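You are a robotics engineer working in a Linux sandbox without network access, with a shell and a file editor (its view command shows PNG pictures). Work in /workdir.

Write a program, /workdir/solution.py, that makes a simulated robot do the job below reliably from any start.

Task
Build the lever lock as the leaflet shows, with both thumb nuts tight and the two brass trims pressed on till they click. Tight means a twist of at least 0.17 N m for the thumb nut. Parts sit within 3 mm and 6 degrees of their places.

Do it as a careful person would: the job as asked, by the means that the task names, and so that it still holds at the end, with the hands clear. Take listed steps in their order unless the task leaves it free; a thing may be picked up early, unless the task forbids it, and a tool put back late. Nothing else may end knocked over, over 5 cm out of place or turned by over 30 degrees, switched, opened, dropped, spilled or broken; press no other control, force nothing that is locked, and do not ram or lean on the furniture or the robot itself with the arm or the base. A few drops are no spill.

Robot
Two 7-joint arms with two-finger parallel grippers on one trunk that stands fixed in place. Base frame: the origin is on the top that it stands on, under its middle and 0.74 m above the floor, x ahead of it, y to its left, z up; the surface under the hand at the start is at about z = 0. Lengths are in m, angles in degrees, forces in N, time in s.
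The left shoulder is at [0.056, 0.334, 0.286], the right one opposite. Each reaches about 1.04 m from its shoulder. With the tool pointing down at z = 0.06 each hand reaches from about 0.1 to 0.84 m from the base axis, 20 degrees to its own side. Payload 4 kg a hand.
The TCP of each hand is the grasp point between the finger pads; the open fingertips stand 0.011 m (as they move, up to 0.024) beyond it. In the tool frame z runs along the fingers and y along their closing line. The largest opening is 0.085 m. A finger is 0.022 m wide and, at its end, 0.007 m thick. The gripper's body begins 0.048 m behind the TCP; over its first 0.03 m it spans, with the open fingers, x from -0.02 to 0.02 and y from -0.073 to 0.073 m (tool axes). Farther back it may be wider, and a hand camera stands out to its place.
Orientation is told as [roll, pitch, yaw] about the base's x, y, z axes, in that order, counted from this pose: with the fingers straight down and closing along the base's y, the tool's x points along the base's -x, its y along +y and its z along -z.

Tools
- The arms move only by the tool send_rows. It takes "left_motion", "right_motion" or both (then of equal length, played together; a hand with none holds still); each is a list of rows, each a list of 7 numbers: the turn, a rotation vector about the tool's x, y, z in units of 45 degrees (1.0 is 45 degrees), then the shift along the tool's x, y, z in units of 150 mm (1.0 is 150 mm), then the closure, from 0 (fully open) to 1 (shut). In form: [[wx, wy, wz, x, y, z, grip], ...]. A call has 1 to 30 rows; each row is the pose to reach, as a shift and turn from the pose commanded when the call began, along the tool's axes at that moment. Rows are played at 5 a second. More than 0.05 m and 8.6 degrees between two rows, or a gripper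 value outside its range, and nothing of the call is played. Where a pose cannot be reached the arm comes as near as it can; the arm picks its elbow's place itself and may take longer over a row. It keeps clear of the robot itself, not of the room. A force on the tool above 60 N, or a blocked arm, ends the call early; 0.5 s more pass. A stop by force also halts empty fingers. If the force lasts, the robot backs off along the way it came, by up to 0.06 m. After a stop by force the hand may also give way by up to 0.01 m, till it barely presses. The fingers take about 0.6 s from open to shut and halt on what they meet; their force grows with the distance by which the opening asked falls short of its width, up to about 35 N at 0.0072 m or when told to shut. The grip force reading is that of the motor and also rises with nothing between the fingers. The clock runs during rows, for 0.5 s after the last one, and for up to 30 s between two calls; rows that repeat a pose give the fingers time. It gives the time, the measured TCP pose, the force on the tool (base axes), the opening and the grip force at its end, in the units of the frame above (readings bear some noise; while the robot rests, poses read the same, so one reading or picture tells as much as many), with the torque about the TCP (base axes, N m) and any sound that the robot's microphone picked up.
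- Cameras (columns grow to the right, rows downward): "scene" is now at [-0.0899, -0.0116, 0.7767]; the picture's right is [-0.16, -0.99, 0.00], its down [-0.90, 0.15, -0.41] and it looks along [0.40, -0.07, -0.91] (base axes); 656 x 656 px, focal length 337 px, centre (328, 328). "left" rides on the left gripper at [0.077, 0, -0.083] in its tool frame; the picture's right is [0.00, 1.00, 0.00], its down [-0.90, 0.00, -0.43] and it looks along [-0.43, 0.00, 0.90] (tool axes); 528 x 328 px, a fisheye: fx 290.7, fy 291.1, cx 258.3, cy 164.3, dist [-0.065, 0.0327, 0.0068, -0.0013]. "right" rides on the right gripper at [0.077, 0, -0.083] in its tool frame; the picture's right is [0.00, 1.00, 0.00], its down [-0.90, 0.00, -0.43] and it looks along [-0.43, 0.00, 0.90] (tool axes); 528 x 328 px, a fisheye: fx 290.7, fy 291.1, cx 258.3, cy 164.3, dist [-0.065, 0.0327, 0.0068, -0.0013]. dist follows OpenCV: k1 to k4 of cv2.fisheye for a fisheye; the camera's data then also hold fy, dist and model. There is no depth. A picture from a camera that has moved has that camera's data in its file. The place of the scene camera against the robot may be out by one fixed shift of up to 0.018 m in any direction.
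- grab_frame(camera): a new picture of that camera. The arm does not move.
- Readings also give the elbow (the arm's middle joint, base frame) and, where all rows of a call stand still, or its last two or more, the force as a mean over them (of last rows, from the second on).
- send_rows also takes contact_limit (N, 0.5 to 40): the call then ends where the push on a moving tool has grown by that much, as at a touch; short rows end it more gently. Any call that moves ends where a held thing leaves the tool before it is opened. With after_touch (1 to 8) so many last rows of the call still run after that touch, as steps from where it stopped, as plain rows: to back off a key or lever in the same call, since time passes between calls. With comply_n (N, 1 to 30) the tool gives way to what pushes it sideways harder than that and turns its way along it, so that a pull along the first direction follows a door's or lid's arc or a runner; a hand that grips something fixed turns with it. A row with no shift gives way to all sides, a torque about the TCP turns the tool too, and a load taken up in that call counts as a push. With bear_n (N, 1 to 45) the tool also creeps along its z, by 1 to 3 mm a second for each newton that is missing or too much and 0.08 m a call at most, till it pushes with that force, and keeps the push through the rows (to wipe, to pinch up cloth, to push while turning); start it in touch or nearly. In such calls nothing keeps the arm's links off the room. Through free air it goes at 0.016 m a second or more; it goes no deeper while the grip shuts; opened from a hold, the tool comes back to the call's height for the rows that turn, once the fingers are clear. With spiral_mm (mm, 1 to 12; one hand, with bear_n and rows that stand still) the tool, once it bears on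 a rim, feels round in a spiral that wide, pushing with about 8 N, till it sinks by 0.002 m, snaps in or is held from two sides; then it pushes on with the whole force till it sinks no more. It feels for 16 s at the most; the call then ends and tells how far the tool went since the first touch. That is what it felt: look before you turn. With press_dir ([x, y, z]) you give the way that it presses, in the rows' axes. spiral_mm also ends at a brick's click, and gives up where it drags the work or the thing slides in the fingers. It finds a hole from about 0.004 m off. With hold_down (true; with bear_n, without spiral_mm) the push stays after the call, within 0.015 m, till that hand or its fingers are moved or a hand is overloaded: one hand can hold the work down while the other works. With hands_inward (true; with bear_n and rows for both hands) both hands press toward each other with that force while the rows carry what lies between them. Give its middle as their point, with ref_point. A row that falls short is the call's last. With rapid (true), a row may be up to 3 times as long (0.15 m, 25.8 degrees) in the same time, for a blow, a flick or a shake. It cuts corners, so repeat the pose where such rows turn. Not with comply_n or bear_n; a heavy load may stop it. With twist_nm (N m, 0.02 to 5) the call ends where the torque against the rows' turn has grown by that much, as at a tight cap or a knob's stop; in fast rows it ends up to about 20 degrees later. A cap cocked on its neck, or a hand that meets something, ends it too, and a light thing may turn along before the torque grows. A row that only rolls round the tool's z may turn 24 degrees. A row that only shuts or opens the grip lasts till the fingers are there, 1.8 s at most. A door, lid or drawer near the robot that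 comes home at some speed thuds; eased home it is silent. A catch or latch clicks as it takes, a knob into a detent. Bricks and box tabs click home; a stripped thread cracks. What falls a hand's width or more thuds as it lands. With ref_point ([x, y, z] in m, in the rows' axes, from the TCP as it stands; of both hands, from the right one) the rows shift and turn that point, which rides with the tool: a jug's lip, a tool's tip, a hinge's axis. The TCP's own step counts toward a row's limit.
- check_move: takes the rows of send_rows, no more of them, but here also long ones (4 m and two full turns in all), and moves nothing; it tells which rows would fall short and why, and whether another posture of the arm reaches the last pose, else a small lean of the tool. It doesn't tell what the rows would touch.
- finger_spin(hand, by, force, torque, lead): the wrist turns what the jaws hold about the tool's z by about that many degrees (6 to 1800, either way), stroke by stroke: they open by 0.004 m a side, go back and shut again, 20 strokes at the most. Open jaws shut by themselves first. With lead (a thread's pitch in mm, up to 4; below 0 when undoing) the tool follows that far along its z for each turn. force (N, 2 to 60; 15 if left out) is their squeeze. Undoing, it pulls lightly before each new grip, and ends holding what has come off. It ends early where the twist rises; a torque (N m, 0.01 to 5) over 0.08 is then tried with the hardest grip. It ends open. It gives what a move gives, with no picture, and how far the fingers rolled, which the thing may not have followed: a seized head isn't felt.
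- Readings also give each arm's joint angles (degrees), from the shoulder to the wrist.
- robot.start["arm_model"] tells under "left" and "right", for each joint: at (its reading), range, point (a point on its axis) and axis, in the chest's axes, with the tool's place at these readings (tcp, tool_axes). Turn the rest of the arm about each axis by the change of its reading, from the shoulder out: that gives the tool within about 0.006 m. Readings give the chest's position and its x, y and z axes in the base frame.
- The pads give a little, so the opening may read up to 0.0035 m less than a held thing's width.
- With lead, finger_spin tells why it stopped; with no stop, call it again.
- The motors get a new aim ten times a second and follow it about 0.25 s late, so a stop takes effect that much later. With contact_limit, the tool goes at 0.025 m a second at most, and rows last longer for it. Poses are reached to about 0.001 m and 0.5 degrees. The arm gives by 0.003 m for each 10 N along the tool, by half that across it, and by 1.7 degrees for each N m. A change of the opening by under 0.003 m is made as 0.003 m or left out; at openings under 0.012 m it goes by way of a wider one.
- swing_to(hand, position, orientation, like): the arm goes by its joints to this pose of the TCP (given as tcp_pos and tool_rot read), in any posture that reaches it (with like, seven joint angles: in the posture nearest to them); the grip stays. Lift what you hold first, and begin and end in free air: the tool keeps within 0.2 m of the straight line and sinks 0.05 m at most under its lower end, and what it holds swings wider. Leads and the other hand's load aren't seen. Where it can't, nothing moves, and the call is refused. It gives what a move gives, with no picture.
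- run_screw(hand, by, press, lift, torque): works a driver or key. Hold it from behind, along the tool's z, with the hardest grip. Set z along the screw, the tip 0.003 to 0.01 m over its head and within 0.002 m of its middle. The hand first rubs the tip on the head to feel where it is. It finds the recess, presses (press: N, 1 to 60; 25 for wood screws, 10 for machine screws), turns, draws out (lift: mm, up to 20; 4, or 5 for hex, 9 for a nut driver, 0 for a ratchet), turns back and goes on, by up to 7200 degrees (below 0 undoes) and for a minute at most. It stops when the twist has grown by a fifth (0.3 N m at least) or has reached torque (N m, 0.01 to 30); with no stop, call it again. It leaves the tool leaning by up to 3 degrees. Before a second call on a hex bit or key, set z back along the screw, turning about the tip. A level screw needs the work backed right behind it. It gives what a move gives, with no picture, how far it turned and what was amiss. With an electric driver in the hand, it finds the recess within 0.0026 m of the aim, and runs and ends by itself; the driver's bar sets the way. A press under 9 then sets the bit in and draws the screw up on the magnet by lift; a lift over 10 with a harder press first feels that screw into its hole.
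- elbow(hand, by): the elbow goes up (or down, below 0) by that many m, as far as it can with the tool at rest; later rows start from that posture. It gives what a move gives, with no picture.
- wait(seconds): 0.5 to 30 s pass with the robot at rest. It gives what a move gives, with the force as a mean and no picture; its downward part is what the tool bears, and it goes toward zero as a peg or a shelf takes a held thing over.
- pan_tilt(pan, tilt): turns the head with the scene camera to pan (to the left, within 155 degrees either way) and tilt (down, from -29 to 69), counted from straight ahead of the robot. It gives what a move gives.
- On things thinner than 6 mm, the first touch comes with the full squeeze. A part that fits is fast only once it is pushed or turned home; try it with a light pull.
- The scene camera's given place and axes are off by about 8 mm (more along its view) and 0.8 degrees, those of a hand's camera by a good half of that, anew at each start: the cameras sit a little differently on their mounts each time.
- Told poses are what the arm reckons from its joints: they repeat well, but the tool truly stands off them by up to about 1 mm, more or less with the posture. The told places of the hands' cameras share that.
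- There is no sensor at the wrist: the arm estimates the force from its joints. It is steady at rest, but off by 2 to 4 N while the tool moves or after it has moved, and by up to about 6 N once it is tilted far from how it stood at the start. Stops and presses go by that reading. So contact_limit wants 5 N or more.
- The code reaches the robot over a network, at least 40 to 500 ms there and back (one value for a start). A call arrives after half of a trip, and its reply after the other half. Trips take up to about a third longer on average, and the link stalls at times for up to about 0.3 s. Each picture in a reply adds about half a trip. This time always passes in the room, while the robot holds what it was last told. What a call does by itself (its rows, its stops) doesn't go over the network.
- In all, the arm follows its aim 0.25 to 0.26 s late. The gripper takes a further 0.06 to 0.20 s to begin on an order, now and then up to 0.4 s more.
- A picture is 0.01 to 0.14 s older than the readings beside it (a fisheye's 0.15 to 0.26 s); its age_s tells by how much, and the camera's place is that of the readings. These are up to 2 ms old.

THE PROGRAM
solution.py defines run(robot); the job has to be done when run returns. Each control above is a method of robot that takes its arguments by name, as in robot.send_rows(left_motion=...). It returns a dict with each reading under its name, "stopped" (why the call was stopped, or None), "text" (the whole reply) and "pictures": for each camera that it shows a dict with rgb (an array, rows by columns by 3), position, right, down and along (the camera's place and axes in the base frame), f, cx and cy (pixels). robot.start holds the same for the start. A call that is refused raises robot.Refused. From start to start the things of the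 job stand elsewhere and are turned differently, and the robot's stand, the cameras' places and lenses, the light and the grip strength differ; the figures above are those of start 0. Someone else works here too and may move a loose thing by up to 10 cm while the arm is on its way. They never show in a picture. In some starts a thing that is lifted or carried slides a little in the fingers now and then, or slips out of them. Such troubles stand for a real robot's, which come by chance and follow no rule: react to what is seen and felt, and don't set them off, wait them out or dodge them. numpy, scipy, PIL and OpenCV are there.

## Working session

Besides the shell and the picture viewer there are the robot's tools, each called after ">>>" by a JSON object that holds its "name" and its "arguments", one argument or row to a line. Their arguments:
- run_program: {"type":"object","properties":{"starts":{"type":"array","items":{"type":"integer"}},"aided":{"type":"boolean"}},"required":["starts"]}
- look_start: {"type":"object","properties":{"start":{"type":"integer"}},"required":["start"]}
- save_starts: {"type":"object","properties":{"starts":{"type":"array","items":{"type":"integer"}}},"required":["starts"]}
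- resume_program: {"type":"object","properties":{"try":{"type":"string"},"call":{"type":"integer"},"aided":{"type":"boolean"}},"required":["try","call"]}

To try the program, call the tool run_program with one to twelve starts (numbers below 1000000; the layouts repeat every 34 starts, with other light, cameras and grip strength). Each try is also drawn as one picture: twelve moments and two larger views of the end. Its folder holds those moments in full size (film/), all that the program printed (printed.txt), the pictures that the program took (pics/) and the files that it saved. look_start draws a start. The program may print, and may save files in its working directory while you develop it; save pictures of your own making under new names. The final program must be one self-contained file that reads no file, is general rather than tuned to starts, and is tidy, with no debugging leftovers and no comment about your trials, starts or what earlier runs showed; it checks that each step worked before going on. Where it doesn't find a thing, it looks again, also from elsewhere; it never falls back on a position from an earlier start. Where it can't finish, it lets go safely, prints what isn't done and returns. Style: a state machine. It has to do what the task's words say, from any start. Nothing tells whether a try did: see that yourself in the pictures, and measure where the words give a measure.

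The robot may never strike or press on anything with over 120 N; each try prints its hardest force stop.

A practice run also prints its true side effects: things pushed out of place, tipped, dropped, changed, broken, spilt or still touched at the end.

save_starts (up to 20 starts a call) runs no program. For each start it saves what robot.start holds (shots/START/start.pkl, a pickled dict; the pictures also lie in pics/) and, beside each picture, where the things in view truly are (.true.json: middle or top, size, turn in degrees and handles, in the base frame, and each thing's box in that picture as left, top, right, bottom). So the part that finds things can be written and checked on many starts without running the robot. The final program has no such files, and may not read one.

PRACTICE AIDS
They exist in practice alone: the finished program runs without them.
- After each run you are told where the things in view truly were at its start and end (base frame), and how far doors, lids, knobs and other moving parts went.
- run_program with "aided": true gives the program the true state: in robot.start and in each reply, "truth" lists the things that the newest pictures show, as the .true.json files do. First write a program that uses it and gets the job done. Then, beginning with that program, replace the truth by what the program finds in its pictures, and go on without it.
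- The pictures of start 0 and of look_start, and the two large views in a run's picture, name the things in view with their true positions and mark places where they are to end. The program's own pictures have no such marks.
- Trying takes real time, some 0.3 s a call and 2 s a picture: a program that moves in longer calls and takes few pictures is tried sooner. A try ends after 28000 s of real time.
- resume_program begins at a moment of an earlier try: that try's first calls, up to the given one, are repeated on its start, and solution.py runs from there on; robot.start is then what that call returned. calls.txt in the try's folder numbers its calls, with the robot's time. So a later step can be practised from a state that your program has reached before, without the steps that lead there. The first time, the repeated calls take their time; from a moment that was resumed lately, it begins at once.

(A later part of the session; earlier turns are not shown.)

```bash
cd /workdir; cat build.sh; cat dev/final.py; cat dev/r_dev.py
```

```text
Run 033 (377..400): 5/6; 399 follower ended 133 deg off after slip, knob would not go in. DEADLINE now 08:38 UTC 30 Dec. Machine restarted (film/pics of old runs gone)
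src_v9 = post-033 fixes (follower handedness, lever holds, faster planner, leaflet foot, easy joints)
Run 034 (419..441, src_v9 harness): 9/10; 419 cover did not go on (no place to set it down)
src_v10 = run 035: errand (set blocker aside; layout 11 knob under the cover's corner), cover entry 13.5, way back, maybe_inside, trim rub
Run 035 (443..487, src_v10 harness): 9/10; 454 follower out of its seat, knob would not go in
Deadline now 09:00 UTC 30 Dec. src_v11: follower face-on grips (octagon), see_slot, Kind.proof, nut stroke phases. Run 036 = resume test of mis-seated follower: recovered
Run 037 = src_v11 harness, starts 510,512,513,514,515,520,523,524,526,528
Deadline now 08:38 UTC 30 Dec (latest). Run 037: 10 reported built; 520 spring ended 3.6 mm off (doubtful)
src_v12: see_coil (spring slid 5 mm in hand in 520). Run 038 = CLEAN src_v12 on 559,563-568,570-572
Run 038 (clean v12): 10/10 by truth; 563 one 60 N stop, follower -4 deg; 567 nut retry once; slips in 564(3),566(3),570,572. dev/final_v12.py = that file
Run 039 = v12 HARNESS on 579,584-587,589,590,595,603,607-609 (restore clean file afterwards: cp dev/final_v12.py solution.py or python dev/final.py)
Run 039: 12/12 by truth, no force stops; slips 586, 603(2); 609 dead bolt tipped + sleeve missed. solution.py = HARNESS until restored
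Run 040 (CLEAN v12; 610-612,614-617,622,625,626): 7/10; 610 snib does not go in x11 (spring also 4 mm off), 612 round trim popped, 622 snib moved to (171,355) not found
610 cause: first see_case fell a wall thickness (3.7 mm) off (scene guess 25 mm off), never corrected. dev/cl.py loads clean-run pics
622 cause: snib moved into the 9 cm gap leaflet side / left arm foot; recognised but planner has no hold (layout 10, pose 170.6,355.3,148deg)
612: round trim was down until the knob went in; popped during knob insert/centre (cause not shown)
#!/bin/bash
# build.sh [extra dev file] : concatenates src into solution.py
cat /workdir/src/[1-8]*.py "$@" > /workdir/solution.py
python -c "import ast,sys; ast.parse(open('/workdir/solution.py').read())" && wc -l /workdir/solution.py
"""builds the clean solution.py from src/, and checks it"""
import glob,re,ast,sys,builtins
text=''.join(open(f).read() for f in sorted(glob.glob('/workdir/src/[1-8]*.py')))
drop=re.compile(r'^\s*(note\(|show\(|for picture in pictures: show\(|if part.strayed: show\(|.*# dev$|grip = shift\(z=tip_depth\(arm.opening\) - 5\); change)')
text=''.join(l for l in text.splitlines(True) if not drop.match(l.rstrip('\n')))
tree=ast.parse(text)
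names=[n for n in ast.walk(tree) if isinstance(n,ast.Name)]
loads={n.id for n in names if isinstance(n.ctx,ast.Load)}; attrs={n.attr for n in ast.walk(tree) if isinstance(n,ast.Attribute) and isinstance(n.ctx,ast.Load)}
bound={n.id for n in names if isinstance(n.ctx,ast.Store)}|{n.name for n in ast.walk(tree) if isinstance(n,(ast.FunctionDef,ast.ClassDef))}|{a.arg for n in ast.walk(tree) if isinstance(n,ast.arguments) for a in n.args+n.kwonlyargs+[x for x in (n.vararg,n.kwarg) if x]}|{(a.asname or a.name) for n in ast.walk(tree) if isinstance(n,(ast.Import,ast.ImportFrom)) for a in n.names}|{n.name for n in ast.walk(tree) if isinstance(n,ast.ExceptHandler)}
print('undefined:',loads-bound-set(dir(builtins)))
print('unused:',sorted(b for b in bound if b and b not in loads and b not in attrs and not b.startswith('_') and b!='run'))
print('unread attrs:',sorted({n.attr for n in ast.walk(tree) if isinstance(n,ast.Attribute) and isinstance(n.ctx,ast.Store)}-attrs))
for f in ast.walk(tree):
    if isinstance(f,ast.FunctionDef):
        ns=[n for n in ast.walk(f) if isinstance(n,ast.Name)]
        un=({n.id for n in ns if isinstance(n.ctx,ast.Store)}|{a.arg for a in f.args.args})-{n.id for n in ns if isinstance(n.ctx,ast.Load)}-{'_','self'}
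        if un: print('  local unused in',f.name,un)
lines=text.splitlines(); print(len(lines),'lines; longest',max(map(len,lines)),'over 130:',sum(len(l)>130 for l in lines),'over 120:',sum(len(l)>120 for l in lines))
open(sys.argv[1] if len(sys.argv)>1 else '/workdir/solution.py','w').write(text)


# ---- development harness ----
import pickle, glob, os, json, traceback
np.set_printoptions(precision=2,suppress=True,linewidth=200)
_G=dict(n=0,calls=0,pic=0,job=None,state='')
_KINDS={K.name:K for K in [s[0] for s in STEPS]+BOARDS}
def _fmt(a):
    if isinstance(a,(float,np.floating)): return '%.2f'%a
    if isinstance(a,np.ndarray): return '['+' '.join('%.2f'%x for x in a.ravel())+']'
    return str(a)
def note(*a):
    with open('log.txt','a') as f: f.write('%d %.0fs '%(_G['calls'],_G.get('t',0))+' '.join(map(_fmt,a))+'\n')
def show(pic,items,s=3):
    im=cv2.resize(np.ascontiguousarray(pic.rgb[:,:,::-1]),None,fx=s,fy=s,interpolation=cv2.INTER_CUBIC)
    for k,(sh,T) in enumerate(items):
        idx,_=pic.visible(sh,T,[o for o in items if o[0] is not sh])
        for q in pic.project(apply(T,sh.points[idx]))*s+(s-1)/2:
            cv2.circle(im,tuple(np.round(q*16).astype(int)),9,[(0,255,0),(255,0,255),(0,0,255),(255,255,0)][k%4],-1,cv2.LINE_AA,4)
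    cv2.imwrite('o%03d_%s.jpg'%(_G['pic'],_G['state']),cv2.rotate(im,cv2.ROTATE_180),[1,88])
class _P(pickle.Pickler):
    def persistent_id(self,o):
        if isinstance(o,Kind): return ('K',o.name)
        if o is _G['robot']: return ('R',)
        if isinstance(o,type) and globals().get(o.__name__) is o and o.__module__==Job.__module__: return ('T',o.__name__)
        if isinstance(o,Shape):
            for k,v in globals().items():
                if v is o: return ('T',k)
            for k,v in _KINDS.items():
                if v.shape is o: return ('S',k)
    def reducer_override(self,o):
        if isinstance(o,Picture):
            d={k:v for k,v in vars(o).items() if k in('camera','tool','opening','fingers','rgb','focal','centre','fisheye','told','pose','balls')}
            d['tints']={}
            return object.__new__,(Picture,),d
        return NotImplemented
class _U(pickle.Unpickler):
    def persistent_load(self,p):
        return _KINDS[p[1]] if p[0]=='K' else _G['robot'] if p[0]=='R' else _KINDS[p[1]].shape if p[0]=='S' else globals()[p[1]]
Picture.image=functools.cached_property(lambda s:s.rgb.astype(np.float32)); Picture.image.__set_name__(Picture,'image')
def _dump(o,f):
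    with open(f,'wb') as h: _P(h).dump(o)
def _load(f):
    with open(f,'rb') as h: return _U(h).load()
_call=Cell.call
def _logged(self,name,**k):
    try: r=_call(self,name,**k)
    except NoWay as e: note('REFUSED',name,e,{a:np.round(b,3).tolist() if a!='hand' else b for a,b in k.items() if 'motion' not in a}); raise
    finally: _G['calls']+=1
    _G['t']=r.get('time_s',_G.get('t',0)); _G['last']=r
    extra=[l for l in r.get('text','').split('\n') if not l.startswith(('left','right','time_s','chest','head pan','taken','stopped','strokes','fingers rolled'))]
    if r.get('stopped') and 'as much as was asked' not in r['stopped'] or extra: note('!!',name,r.get('stopped'),extra)
    with open('text.txt','a') as f: f.write('#%d %s %s\n%s\n'%(_G['calls'],name,{a:b for a,b in k.items() if 'motion' not in a},r.get('text','')))
    return r
Cell.call=_logged
_play=Arm.play
def _played(self,poses,*a,**k):
    r=_play(self,poses,*a,**k)
    with open('aims.txt','a') as f: f.write(json.dumps([_G['calls'],self.side,bool(r),poses[-1].tolist(),self.tool.tolist(),self.joints.tolist(),self.read('ft_force').tolist()])+'\n')
    return r
Arm.play=_played
_look=Arm.look
def _saved(self):
    p=_look(self); _G['pic']+=1; _dump(p,'p%03d_%s.pkl'%(_G['pic'],_G['state'])); return p
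Arm.look=_saved
def _key(r): return '%.4f_%.4f_%.1f'%(sum(r['left_tcp_pos']),sum(r['right_tcp_pos']),r['time_s'])
def _hook(job,state):
    _G['state']=state.__name__; _G['job']=job
    if _G.get('last') and job.bench:
        keep=job.cell.reading; job.cell.reading={k:v for k,v in keep.items() if k not in('pictures','truth')}
        os.makedirs('st',exist_ok=True); f='st/%s.pkl'%_key(keep)
        if not os.path.exists(f): _dump((job,state.__name__,_G['calls'],_G['pic']),f)
        job.cell.reading=keep
    note('>>',state.__name__,len(job.bench.fitted) if job.bench else '')
def _wrap(name):
    f=getattr(Job,name)
    @functools.wraps(f)
    def g(self,*a):
        if _G.get('depth'): return f(self,*a)
        _hook(self,g); t0=time.process_time(); _G['depth']=1
        try:
            if STOP(self,name): return None
            return f(self,*a)
        except (Trouble,Stuck) as e: note('TROUBLE',name,e); raise
        except Exception: note('EXCEPTION',traceback.format_exc()); raise
        finally:
            _G['depth']=0
            if time.process_time()-t0>8: note('cpu',time.process_time()-t0)
    setattr(Job,name,g)
def STOP(job,name): return False
_run=run
def run(robot):
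    _G['robot']=robot
    for n in STATES: _wrap(n)
    try:
        if robot.start['time_s']>0.5:
            num=lambda k:np.array(list(map(float,k.split('_'))))*(100,100,1)
            f=min(sorted(glob.glob('/workdir/runs/*_%s/st/*.pkl'%os.getcwd().split('_')[-1]),reverse=True),key=lambda f:round(length(num(os.path.basename(f)[:-4])-num(_key(robot.start))),1))
            note('key',_key(robot.start))
            job,name,_G['calls'],_G['pic']=_load(f); job.cell.reading=robot.start; note('resumed',f)
            job.run(RESUME(job,name))
        else: _run(robot)
    except Exception: note(traceback.format_exc()); print(traceback.format_exc()[-600:])
def RESUME(job,name): return getattr(job,name)
STATES='find_case survey seek examine note_slip pass_over choose approach grasp gauge carry align insert screw centre press release inspect note_done recover set_down give_up finish'.split()
```

```bash
cd /workdir && python dev/final.py /tmp/x.py && cat src/80_job.py
```

```text
undefined: set()
unused: []
unread attrs: []
2893 lines; longest 145 over 130: 12 over 120: 84


# ----------------------------------------------------------------------------------------------
# The job: a state machine in which each state is a method that gives the next one
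# ----------------------------------------------------------------------------------------------

class Job:
    # How far round the place where a part was lost each search goes, and from what height.
    SEARCHES = (130, 190), (200, 160), (np.inf, 240), (90, 130), (np.inf, 170), (np.inf, 200)

    def __init__(self, robot):
        self.cell = Cell(robot)
        self.lookout = Lookout(self.cell)
        self.bench = self.planner = self.plan = self.part = self.errand = self.lost = self.goal = self.held = None
        self.entry, self.gauged, self.placed = 0.0, 0.0, False
        self.tries, self.poked, self.flaws = collections.Counter(), [], []

    def run(self, state):
        while state:
            try:
                state = state()
            except (Trouble, ArithmeticError, LookupError, RuntimeError, ValueError, cv2.error) as trouble:
                print(f"{self.kind.name}: {trouble}")
                state = self.note_slip if isinstance(trouble, Slipped) else self.recover
            except Stuck as reason:
                print(f"{self.kind.name}: {reason}")
                state = self.pass_over if self.placed else self.give_up

    @property
    def arm(self):
        return self.plan.arm

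    @property
    def step(self):
        """The leaflet's next step, or that of a part which has to be set aside first."""
        return self.errand or STEPS[min(len(self.bench.fitted), len(STEPS) - 1) if self.bench else 0]

    @property
    def kind(self):
        return self.step[0]

    @property
    def trims(self):
        """The fitted trims with their places, the last one first."""
        return [(kind, place) for kind, place in self.bench.fitted[::-1] if kind in TRIMS]

    @property
    def unclicked(self):
        """How many of those are not held fast. A trim snaps as it goes home, and pops if it comes off."""
        return len(self.trims) - self.cell.sounds["snap"] + self.cell.sounds["pop"]

    def seat(self, case):
        """The pose in which the next part is let go."""
        return case @ shift(z=self.kind.drop) @ self.step[1]

    def count(self, what, limit):
        self.tries[what] += 1
        if self.tries[what] > limit:
            raise Stuck(f"too many tries to {what}")
        return self.tries[what]

    # Looking round

    def find_case(self):
        turn_of_head = (None, 0, 40, -40)[self.count("find the case", 4) - 1]
        reply = self.cell.reading
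        if turn_of_head is not None:
            self.cell.call("pan_tilt", pan=turn_of_head, tilt=60)
            reply = self.cell.call("grab_frame", camera="scene")
        limbs = [arm.limb for arm in self.cell.arms]
        for _, guess in case_guesses(Picture(reply["pictures"]["scene"], "scene"))[:3]:
            self.cell.room = Room(level(guess), limbs)
            picture, _ = self.lookout.look(apply(level(guess), grid((-90, 0, 90), (-80, 0, 80), 30)), 160, sight=300)
            case, worth = spot_case(picture, level(guess))
            note("case", case[:3, 3], yaw_of(case), worth)
            if worth > (0.55 if turn_of_head is None else 0.45):
                self.cell.room = Room(level(case), limbs)
                self.bench = Bench(level(case), self.cell.room)
                self.planner = Planner(self.bench)
                self.bench.observe(picture)
                return self.survey
        return self.find_case

    def scan(self, spots, height, kinds):
        """Looks at the spots until all parts of these kinds have been seen for sure."""
        while len(spots) > 2 and set(kinds) & set(self.bench.missing()):
            try:
                picture, shown = self.lookout.look(spots, height, sight=1.9 * height)
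            except NoWay:
                return
            self.bench.observe(picture)
            note("scan", len(spots), shown.sum(), [kind.name for kind in self.bench.missing()])
            if not shown.any():
                return
            spots = spots[~shown]

    def survey(self):
        self.scan(self.bench.spots(), 240, self.bench.wanted)
        return self.choose

    def seek(self):
        """Looks for the next part round the place where it was lost and all over the bench, in turn."""
        attempt = self.count("find it", len(self.SEARCHES))
        spots, (radius, height) = self.bench.spots(), self.SEARCHES[attempt - 1]
        if attempt > 1:
            self.bench.strayed = self.kind
        if attempt > 3:
            self.bench.maybe_inside = True
        if self.lost is not None:
            self.scan(spots[length((spots - self.lost)[:, :2]) < radius], height, [self.kind])
        elif radius == np.inf:
            self.scan(spots, height, [self.kind])
        return self.seek if len(self.bench.of_kind(self.kind)) < self.bench.wanted.count(self.kind) else self.choose

    def lose(self, point):
        self.lost, self.tries["find it"], self.bench.maybe_inside = point, 0, self.bench.in_case(point, 55)

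    def doubt(self, pose):
        """Notes that the part may lie anyhow near this pose."""
        self.bench.replace(self.part, Part(self.kind, pose, Bench.DOUBTFUL + 0.01, strayed=True))
        self.bench.strayed = self.kind
        self.lose(apply(pose, self.kind.middle))
        return self.choose

    def miss(self, pictures):
        """Forgets the part, which is not where it was thought to be, and looks for it elsewhere in these pictures."""
        self.bench.refute(self.part)
        for picture in pictures:
            self.bench.observe(picture)
        return self.seek

    def examine(self):
        """Looks from two sides at a part that has strayed, to learn how it lies."""
        self.count("make out how it lies", 36)
        part, (kind, place), pictures = self.part, self.step, []
        spots = np.r_[part.points[::len(part.points) // 24 + 1], part.middle + grid((-25, 0, 25), (-25, 0, 25), 5)]
        with contextlib.suppress(NoWay):
            for _ in range(2):
                eyes = [picture.eye for picture in pictures]
                pictures.append(self.lookout.look(spots, 130, eyes, 290, self.bench.things(part))[0])
        if not pictures:
            return self.miss(pictures)
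        near = length((part.middle - apply(self.bench.case @ place, kind.middle))[:2]) < 30
        if kind not in FELT and near and self.settle(self.bench.sits(pictures, kind, place)):
            return self.note_done
        found = self.bench.identify(pictures, part)
        note("examined", found.worth, found.middle, found.middle - part.middle, kind.tilt(found.pose), self.astray(found))
        for picture in pictures: show(picture, [(kind.shape, found.pose)])
        if found.worth < (0.54 if kind is FOLLOWER else 0.45):
            return self.miss(pictures)
        found.worth, found.views = max(found.worth, Bench.SURE + 0.01), pictures
        self.bench.replace(part, found)
        self.part, self.lost = found, found.middle
        if kind not in FELT and np.all(self.astray(found) < (2.2, 4.5)) and self.settle(place):
            return self.note_done
        self.placed &= np.all(self.astray(found) < (6, 15))
        self.bench.observe(pictures[-1], found)
        return self.choose

    def astray(self, part):
        """By what distance and angle the part is off its place in the lock."""
        place, middle = self.bench.case @ self.step[1], shift(*part.kind.middle)
        return min((apart(part.pose @ twin @ middle, place @ middle) for twin in part.kind.twins), key=lambda off: off[1])

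    # Taking a part

    def choose(self):
        if self.trims and self.unclicked > 0 and self.tries["press"] < 10:
            return self.press
        if len(self.bench.fitted) == len(STEPS):
            return self.finish
        blocker = not self.placed and self.tries["clear the way"] < 6 and self.bench.in_the_way(*STEPS[len(self.bench.fitted)])
        self.errand = blocker and (blocker.kind, dict(STEPS)[blocker.kind])
        self.tries["clear the way"] += bool(blocker)
        parts = [blocker] if blocker else self.bench.of_kind(self.kind)
        parts = [part for part in parts if part.strayed][:1] or parts
        if not parts:
            return self.seek
        self.part = parts[0]
        if self.part.strayed and not self.part.views:
            return self.examine
        willing = [arm for arm in self.cell.arms if self.tries[arm.side] <= self.tries[self.cell.other(arm).side] + 1]
        goal = None if blocker else self.seat(self.bench.case)
        plan = self.planner.plan(willing, parts, goal) or (len(willing) < 2 and self.planner.plan(self.cell.arms, parts, goal))
        if not plan:
            self.count("find a way to take it", 3)
            return self.doubt(self.part.pose)
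        self.plan, self.part = plan, plan.part
        note("plan", self.kind.name, self.arm.side, plan.cost, plan.final, 180 - tilt_of(plan.take.tool), 180 - tilt_of(plan.put.tool), plan.take.cost, plan.put.cost, plan.width, self.kind.tilt(plan.put.pose))
        return self.approach

    def hover(self, tool, distance, least):
        """The pose this far back from the given one, raised till the fingers can open, and how far they can: `least` or more."""
        pose = backed(tool, distance)
        headroom = Relief(pose[:3, 3], self.bench.things()).headroom(apply(pose, hand_points(WIDE, 50, 15)), 6)
        pose = shift(z=max(0, 6 - headroom)) @ pose
        clear = (opening for opening in (WIDE, 65, 45) if self.cell.room.clearance(apply(pose, hand_points(opening))) > 5)
        return pose, max(least, next(clear, least))

    def approach(self):
        """Goes over the part and looks whether it still lies as it did."""
        self.count("get at it", 28)
        arm, part, take = self.arm, self.part, self.plan.take
        hover, opening = self.hover(take.tool, 45, take.opening)
        if opening < arm.asked_opening:
            arm.open(opening)
        self.cell.travel(arm, [raised(hover), hover, take.tool])
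        arm.move(hover, opening, step=25, rest=1)
        picture, known = arm.look(), len(part.views) > 1 or part.strayed
        if self.bench.share_shown(picture, part) < 0.35:
            note("hidden", self.bench.share_shown(picture, part))
            return self.grasp if part.views else self.doubt(part.pose)
        now = self.bench.confirm(picture, part) if known else self.bench.measure(picture, part)
        note("close look", now.worth, (inverse(part.pose) @ now.pose)[:3, 3], rotation_vector(inverse(part.pose) @ now.pose), len(part.views))
        if part.strayed: show(picture, [(part.kind.shape, now.pose)])
        if now.worth < 0.27:
            self.lose(part.middle)
            return self.miss([picture])
        if known:
            self.plan = self.plan._replace(take=take._replace(tool=now.pose @ inverse(part.pose) @ take.tool))
            part.pose = now.pose
            return self.grasp
        if now.worth < 0.46:
            return self.doubt(now.pose)
        part.pose, part.worth, part.eye, part.views = now.pose, max(now.worth, Bench.SURE + 0.01), now.eye, now.views
        self.bench.observe(picture, part)
        again = self.planner.stand(self.plan, part.pose)
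        if again and again.cost < take.cost + 1 and np.all(apart(again.tool, take.tool) < (15, 25)):
            self.plan = self.plan._replace(take=again)
            return self.grasp
        state = self.choose()
        if state == self.approach and self.part is part and self.arm is arm:
            if np.all(apart(self.plan.take.tool, take.tool) < (15, 25)):
                return self.grasp
        return state

    def grasp(self):
        arm, take, width = self.arm, self.plan.take, self.plan.width
        arm.move(self.hover(take.tool, 30, take.opening)[0], take.opening, step=15, rest=2)
        fingers = apply(take.tool, hand_points(take.opening))
        depth = -Relief(take.tool[:3, 3], self.bench.things()).headroom(fingers, 12)
        arm.move(backed(take.tool, min(max(depth, 0) + 8, length((arm.aim - take.tool)[:3, 3]))), step=6)
        arm.feel(take.tool, step=2)
        off = (inverse(arm.tool) @ take.tool)[:3, 3]
        note("down", off, take.opening, arm.opening)
        blocked = arm.tool[2, 3] - take.tool[2, 3] > 2.5 or length(off) > 4
        if blocked or not arm.close_on(width):
            note("closed", arm.opening, width)
            if arm.opening < 2:
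                self.bench.refute(self.part)
            arm.open(take.opening)
            self.doubt(self.part.pose)
            raise Trouble("the fingers met something beside it" if blocked else "the fingers did not close on it")
        note("closed", arm.opening, width, arm.read("ft_force"))
        self.plan = self.plan._replace(held=shift(off[0], 0, off[2]) @ self.plan.held)
        arm.load, arm.gripped, self.placed = load_of(self.kind, self.plan.held), arm.opening, False
        closed = arm.aim
        if self.kind in FELT and self.plan.final and self.astray(self.part)[0] < 9:
            if self.kind is KEY:
                return self.release
            if arm.move(shift(z=10) @ closed, step=2, contact_limit=12):
                arm.move(closed)
                self.goal = level(closed @ self.plan.held, self.seat(self.bench.case)[2, 3])
                return self.screw
        arm.move(shift(z=20) @ closed, step=5)
        return self.gauge if self.kind is KNOB and self.plan.final else self.carry

    def gauge(self):
        """Measures how the knob's square spindle is turned, over the bench against several backgrounds."""
        arm, held, base = self.arm, self.plan.held, shift(z=20) @ self.plan.take.tool
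        points, things = np.r_[apply(held, KNOB.shape.points), hand_points(self.plan.width)], self.bench.things(self.part)
        base = shift(z=max(0, 10 - Relief(base[:3, 3], things).headroom(apply(base, points), 45))) @ base
        if length((base - arm.aim)[:2, 3]) > 10:
            self.cell.bring(arm, [base], points, things)
        self.tries["gauge"] += 1
        self.gauged, pictures = arm.opening, []
        for z, yaw in (0, 0), (15, 0), (15, 30), (15, -30), (40, -60), (40, 0), (40, 60):
            tool = about(base, yaw) @ shift(z=z) @ base
            if not yaw or self.cell.passes(arm, tool):
                arm.move(tool, step=15)
                if self.rolled():
                    return self.gauge
                pictures.append(arm.look())
        heads = [inverse(picture.tool) @ fit([picture], KNOB_HEAD, picture.tool @ held, [1, 1, 1, 0.5, 0.5, 0]) for picture in pictures]
        held = held @ turn(z=see_spindle(pictures, np.median(heads, 0)))
        note("gauge", yaw_of(inverse(self.plan.held) @ held), np.array([see_spindle(pictures[k::2], np.median(heads, 0)) for k in (0, 1)]))
        self.plan = self.plan._replace(held=held)
        put = self.planner.stand(self.plan, self.seat(self.bench.case), seat=True)
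        if not put:
            return self.set_down
        self.plan = self.plan._replace(put=put)
        return self.carry

    def rolled(self):
        """Whether the knob's faceted head has rolled between the pads since it was gauged, as their opening tells."""
        return self.kind is KNOB and abs(self.arm.opening - self.gauged) > 0.25 and self.tries["gauge"] < 5

    # Putting it in its place

    def carry(self):
        arm, put = self.arm, self.plan.put
        points = np.r_[apply(put.pose, self.kind.shape.points), apply(put.tool, hand_points(self.plan.width))]
        self.entry = max(self.kind.entry, -Relief(put.pose[:3, 3], self.bench.things(self.part)).headroom(points, 3))
        self.goal, self.held = put.pose, self.plan.held
        above = shift(z=self.entry + 6) @ put.pose @ inverse(self.plan.held)
        turns = strokes(put.pose, put.tool) if self.plan.final and self.kind is NUT else []
        self.cell.bring(arm, [above, put.tool, *turns], apply(inverse(put.tool), points), self.bench.things(self.part))
        arm.move(above, step=6)
        self.tries["insert"] = 0
        return self.align if self.plan.final else self.insert

    def align(self):
        """Measures the case and the held part in one picture, so that the camera's own errors cancel."""
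        if self.rolled():
            return self.gauge
        arm, plan = self.arm, self.plan
        picture = arm.look()
        held = see_held(picture, self.kind, self.held, 0.05 if self.tries["insert"] else 0.25)
        case, borne_out = see_case(picture, self.bench.case, [(self.kind.shape, arm.tool @ held)], self.bench.assembly())
        grip = shift(z=tip_depth(arm.opening) - 5); change = inverse(grip) @ held @ inverse(self.held) @ grip
        note("align", borne_out, (inverse(self.bench.case) @ case)[:3, 3], "held", change[:3, 3], rotation_vector(change))
        show(picture, [(self.bench.assembly(), case), (self.kind.shape, arm.tool @ held)])
        if borne_out < 0.25 or np.any(apart(case, self.bench.case) > (4, 2)):
            case = self.bench.case
        self.plan = plan._replace(held=held)
        if np.any(apart(inverse(held), inverse(self.held)) > (2.5, 4)):
            self.held = held
            self.count("follow its slides", 8)
            put = self.planner.stand(self.plan, self.seat(self.bench.case), seat=True)
            note("slid", put and put.cost)
            if not put:
                return self.set_down
            self.plan = self.plan._replace(put=put)
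            arm.load = load_of(self.kind, held)
            if np.any(apart(put.tool, plan.put.tool) > (15, 20)):
                return self.carry
        twin = inverse(self.seat(self.bench.case)) @ self.plan.put.pose
        self.goal = level(self.seat(case), self.seat(case)[2, 3]) @ twin
        return self.insert

    def insert(self):
        """Lowers the part by feel. Where it does not go in, it is measured anew, and then tried a little to each side."""
        arm, failures = self.arm, self.tries["insert"]
        aside = ((0, 0), (0, 0), (1.2, 0), (-1.2, 0), (0, 1), (0, -1), (2.4, 0), (-2.4, 0), (3.6, 0), (-3.6, 0))
        self.goal = shift(*apply(turn(z=yaw_of(arm.aim @ DOWN)), [*aside[failures], 0])) @ self.goal
        target = self.goal @ inverse(self.plan.held)
        berth = self.kind.berth * self.plan.final * self.bench.case[:3, 0]
        above = shift(*berth + (self.entry + 2) * UP) @ target
        arm.move(above, step=4)
        if not berth.any() or arm.feel(shift(z=2) @ target):
            arm.feel(shift(z=-2) @ target)
        note("insert", (inverse(self.bench.case) @ arm.tool - inverse(self.bench.case) @ target)[:3, 3], arm.read("ft_force"))
        if not self.plan.final:
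            return self.release
        gap = arm.tool[2, 3] - target[2, 3]
        if gap > self.kind.slack:
            self.tries["insert"] += 1
            arm.move(shift(z=4) @ above, step=4)
            if self.tries["insert"] == (4 if self.kind is COVER else len(aside)):
                raise Trouble("it does not go into its place")
            if arm.opening > arm.gripped + 0.3 and self.kind is not KNOB:
                raise Trouble("it has tipped between the pads")
            return self.gauge if self.kind is KNOB and self.tries["insert"] == 4 and self.tries["gauge"] < 3 else self.align
        if self.kind is NUT and gap < 3:
            arm.move(shift(z=4) @ above, step=4)
            self.plan = self.plan._replace(held=self.plan.held @ NUT.turned(x=180))
            raise Trouble("it slides down its stud, so it is upside down")
        return {NUT: self.screw, KNOB: self.centre}.get(self.kind, self.release)

    def screw(self):
        """Runs the nut down in strokes round its stud, until the fingers slip on it under a firm twist.

        That twist rises and falls as the pads pass the nut's flats, so the last strokes end at different angles."""
        arm, seated = self.arm, self.goal @ inverse(self.plan.held)
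        height, start, end = arm.tool[2, 3] - seated[2, 3], STROKE / 2, -STROKE / 2

        def sweep(first, last, z):
            return [about(self.goal, yaw) @ shift(z=z) @ seated for yaw in np.linspace(first, last, 13)]

        arm.play(sweep(0, end, height - 1.5))
        arm.load, arm.gripped = NO_LOAD, None
        idle, firm, cuts = [0.0], 0, itertools.cycle((0, 15, 7.5, 22.5))
        while firm < 3 and height > -4:
            back = sweep(end, start, max(height, 0))
            end = start - STROKE + next(cuts) * (height < 3)
            arm.play([arm.aim, *back, back[-1], *sweep(start, end, max(height, 0) - 0.3)], [self.plan.put.opening] * 14 + [0] * 14)
            if not arm.holds(self.plan.width):
                break
            height -= (start - end) / 360 * PITCH
            firm += arm.twist - np.median(idle) > TIGHT and height < 3
            idle += [arm.twist] * bool(height > 3)
            note("~stroke", height, arm.twist, yaw_of(arm.tool @ inverse(arm.aim)), arm.read("wrist_torque")[2], arm.read("ft_force"), arm.opening)
        if firm < 3:
            arm.open(self.plan.put.opening)
            self.doubt(shift(z=max(height, 0)) @ self.goal)
            raise Trouble("it did not run down tight")
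        note("tight", height)
        return self.release

    def centre(self):
        """Turns the knob gently to the end of its play and from there to the middle, setting the follower straight on the way.

        Meanwhile it is lifted a little, so that its collar does not drag the trim."""
        arm, twists, lift = self.arm, [], 2
        seated = shift(z=(arm.tool - arm.aim)[2, 3] + lift) @ arm.aim
        hand, around = hand_points(self.plan.width), Relief(self.goal[:3, 3], self.bench.things(self.part))

        def turned(share):
            return about(self.goal, share * KNOB_PLAY) @ seated

        def free(tool):
            return self.cell.passes(arm, tool) and around.headroom(apply(tool, hand)) > 0

        way = next((way for way in (1, -1) if all(free(turned(way * share)) for share in (-1, 1, 2))), None)
        note("centre", way)
        if way is None:
            return self.release
        arm.move(seated, step=2)
        for share in np.linspace(0, 2, 19):
            arm.play([turned(way * share)] * 2)
            twists.append(way * arm.twist)
            note("~centre", way * share * KNOB_PLAY, arm.twist, arm.opening)
            if len(twists) > 3 and np.median(twists[:-2]) - max(twists[-2:]) > 0.2:
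                break
        end = yaw_of(arm.tool @ inverse(seated)) / KNOB_PLAY
        note("centred", (end - way) * KNOB_PLAY)
        for back in 1.5, 1:
            arm.move(turned(end - way * back), rest=1)
        arm.move(shift(z=-lift) @ arm.aim, step=1)
        return self.release

    def release(self):
        arm, part, put = self.arm, self.part, self.plan.put
        arm.play([arm.tool if self.kind.drop else arm.aim])
        arm.open(put.opening)
        self.placed = self.plan.final
        part.pose, part.eye, part.views = put.pose, put.pose[:3, 3] + 300 * UP, []
        if not self.plan.final and self.kind.tilt(put.pose) > 12:
            self.planner.tumbled.append(-put.pose[2, :3])
            arm.move(shift(*15 * way_out(arm.aim)[:2]) @ arm.aim, step=3)
        hover, opening = self.hover(arm.aim, 45, put.opening)
        arm.move(backed(arm.aim, 15), step=4)
        arm.move(hover, step=12)
        if self.plan.final:
            part.pose = shift(z=-self.kind.drop) @ put.pose
            arm.open(opening)
            return self.inspect
        self.count("take it anew", 14)
        return self.doubt(put.pose) if part.strayed else self.choose

    def inspect(self):
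        """Looks whether the part sits in its place. A nut that came tight, a trim that clicked and a key that went down do."""
        kind, place = self.step
        felt = kind in FELT or (kind in TRIMS and self.unclicked < 0)
        if self.settle(place if felt else self.bench.sits([self.arm.look()], kind, place)):
            return self.note_done
        self.count("get it to sit right", 4)
        return self.doubt(self.part.pose)

    def settle(self, place):
        """Notes where in the case the part sits; tells whether it does."""
        self.goal = place
        return place is not None

    def note_done(self):
        self.bench.fitted.append((self.kind, self.goal))
        self.bench.replace(self.part)
        self.bench.strayed = self.lost = None
        self.bench.maybe_inside = self.placed = False
        self.bench.add([])
        for notes in self.tries, self.poked, self.planner.failed, self.planner.tumbled:
            notes.clear()
        return self.choose

    def press(self):
        """Rubs a trim round with the fingertips so that it finds its recess, and pushes harder and harder until it clicks.

        The fitted trims take turns, since a sound does not tell which one came off. The knob, once in, passes the push on."""
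        kind, place = self.trims[self.tries["press"] % len(self.trims)]
        self.tries["press"] += 1
        if kind is ROUND_TRIM and len(self.bench.fitted) == len(STEPS):
            kind, place = self.bench.fitted[-1]
        pokes = self.planner.pokes([self.arm, self.cell.other(self.arm)], Part(kind, shift(z=-0.5) @ self.bench.case @ place))
        arm, tool = next((poke for poke in pokes if all(apart(poke[1], old)[1] > 55 for old in self.poked[-3:])), pokes[0])
        above, before = shift(z=12) @ tool, self.unclicked
        self.cell.travel(arm, [raised(above), tool])
        arm.move(above, POKE, step=15, rest=1)
        arm.feel(shift(z=-4) @ tool)
        self.poked.append(tool)
        touch = arm.aim
        note("~touch", arm.read("ft_force"), (arm.tool - tool)[:3, 3])
        if kind is not KNOB:
            arm.play([shift(*apply(turn(z=45 * row), (min(row, 24 - row, 8) / 5, 0, -3))) @ touch for row in range(25)])
        while self.unclicked >= before and length(arm.read("ft_force")) < 53 and touch[2, 3] - arm.aim[2, 3] < 32:
            note("~push", touch[2, 3] - arm.aim[2, 3], arm.read("ft_force"), (arm.tool - tool)[:3, 3], arm.opening)
            if arm.move(shift(z=-3 if length(arm.read("ft_force")) < 44 else -1.2) @ arm.aim, step=1, rest=1):
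                break
        note("press", kind.name, dict(self.cell.sounds), arm.read("ft_force"), (arm.tool - tool)[:3, 3], 180 - tilt_of(tool))
        arm.move(above, step=5)
        arm.rise()
        return self.choose

    # Troubles, and the end

    def note_slip(self):
        pose = self.arm.tool @ self.plan.held
        fall = Relief(pose[:3, 3], self.bench.things(self.part)).headroom(apply(pose, self.kind.shape.points))
        self.doubt(shift(z=-max(fall, 0)) @ pose)
        self.count("hold it", 8)
        self.back_off()
        return self.choose

    def back_off(self):
        self.arm.move(backed(self.arm.tool, 20), step=5)
        self.arm.rise()

    def recover(self):
        self.count("get over troubles", 10)
        if self.plan is None:
            return self.choose if self.bench else self.find_case
        self.tries[self.arm.side] += 1
        self.planner.failed.append((self.plan.put if self.arm.gripped else self.plan.take).tool)
        if self.arm.gripped:
            return self.set_down
        self.back_off()
        if self.tries["get over troubles"] > 1:
            self.cell.stand_back(self.bench.case[:3, 3] + 200 * UP)
        return self.choose

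    def set_down(self):
        """Plans to let the held part go at a free spot, or else where it was taken."""
        plan, take = self.plan, self.plan.take
        self.plan = self.planner.way_down(plan) or plan._replace(held=inverse(take.tool) @ take.pose, put=take, final=False)
        self.part.strayed = True
        return self.carry

    def pass_over(self):
        """Goes on after a part that was felt to go down into its place, and that no picture shows to be off it."""
        self.flaws.append(f"the {self.kind.name} may not sit right")
        self.goal = self.step[1]
        return self.note_done

    def give_up(self):
        for arm in self.cell.arms:
            with contextlib.suppress(Trouble):
                if arm.gripped:
                    arm.feel(shift(z=-arm.aim[2, 3]) @ arm.aim, step=3)
                    arm.open(arm.opening + 6)
            with contextlib.suppress(Trouble):
                arm.rise()
        left = STEPS[len(self.bench.fitted):] if self.bench else STEPS
        print("Not done:", ", ".join(kind.name for kind, _ in left))

    def finish(self):
        for arm in self.cell.arms:
            arm.rise()
        if self.unclicked > 0:
            self.flaws.append("a trim does not click home")
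        print("Not done: " + ", ".join(self.flaws) if self.flaws else "The lock is built.")


def run(robot):
    job = Job(robot)
    job.run(job.find_case)
```

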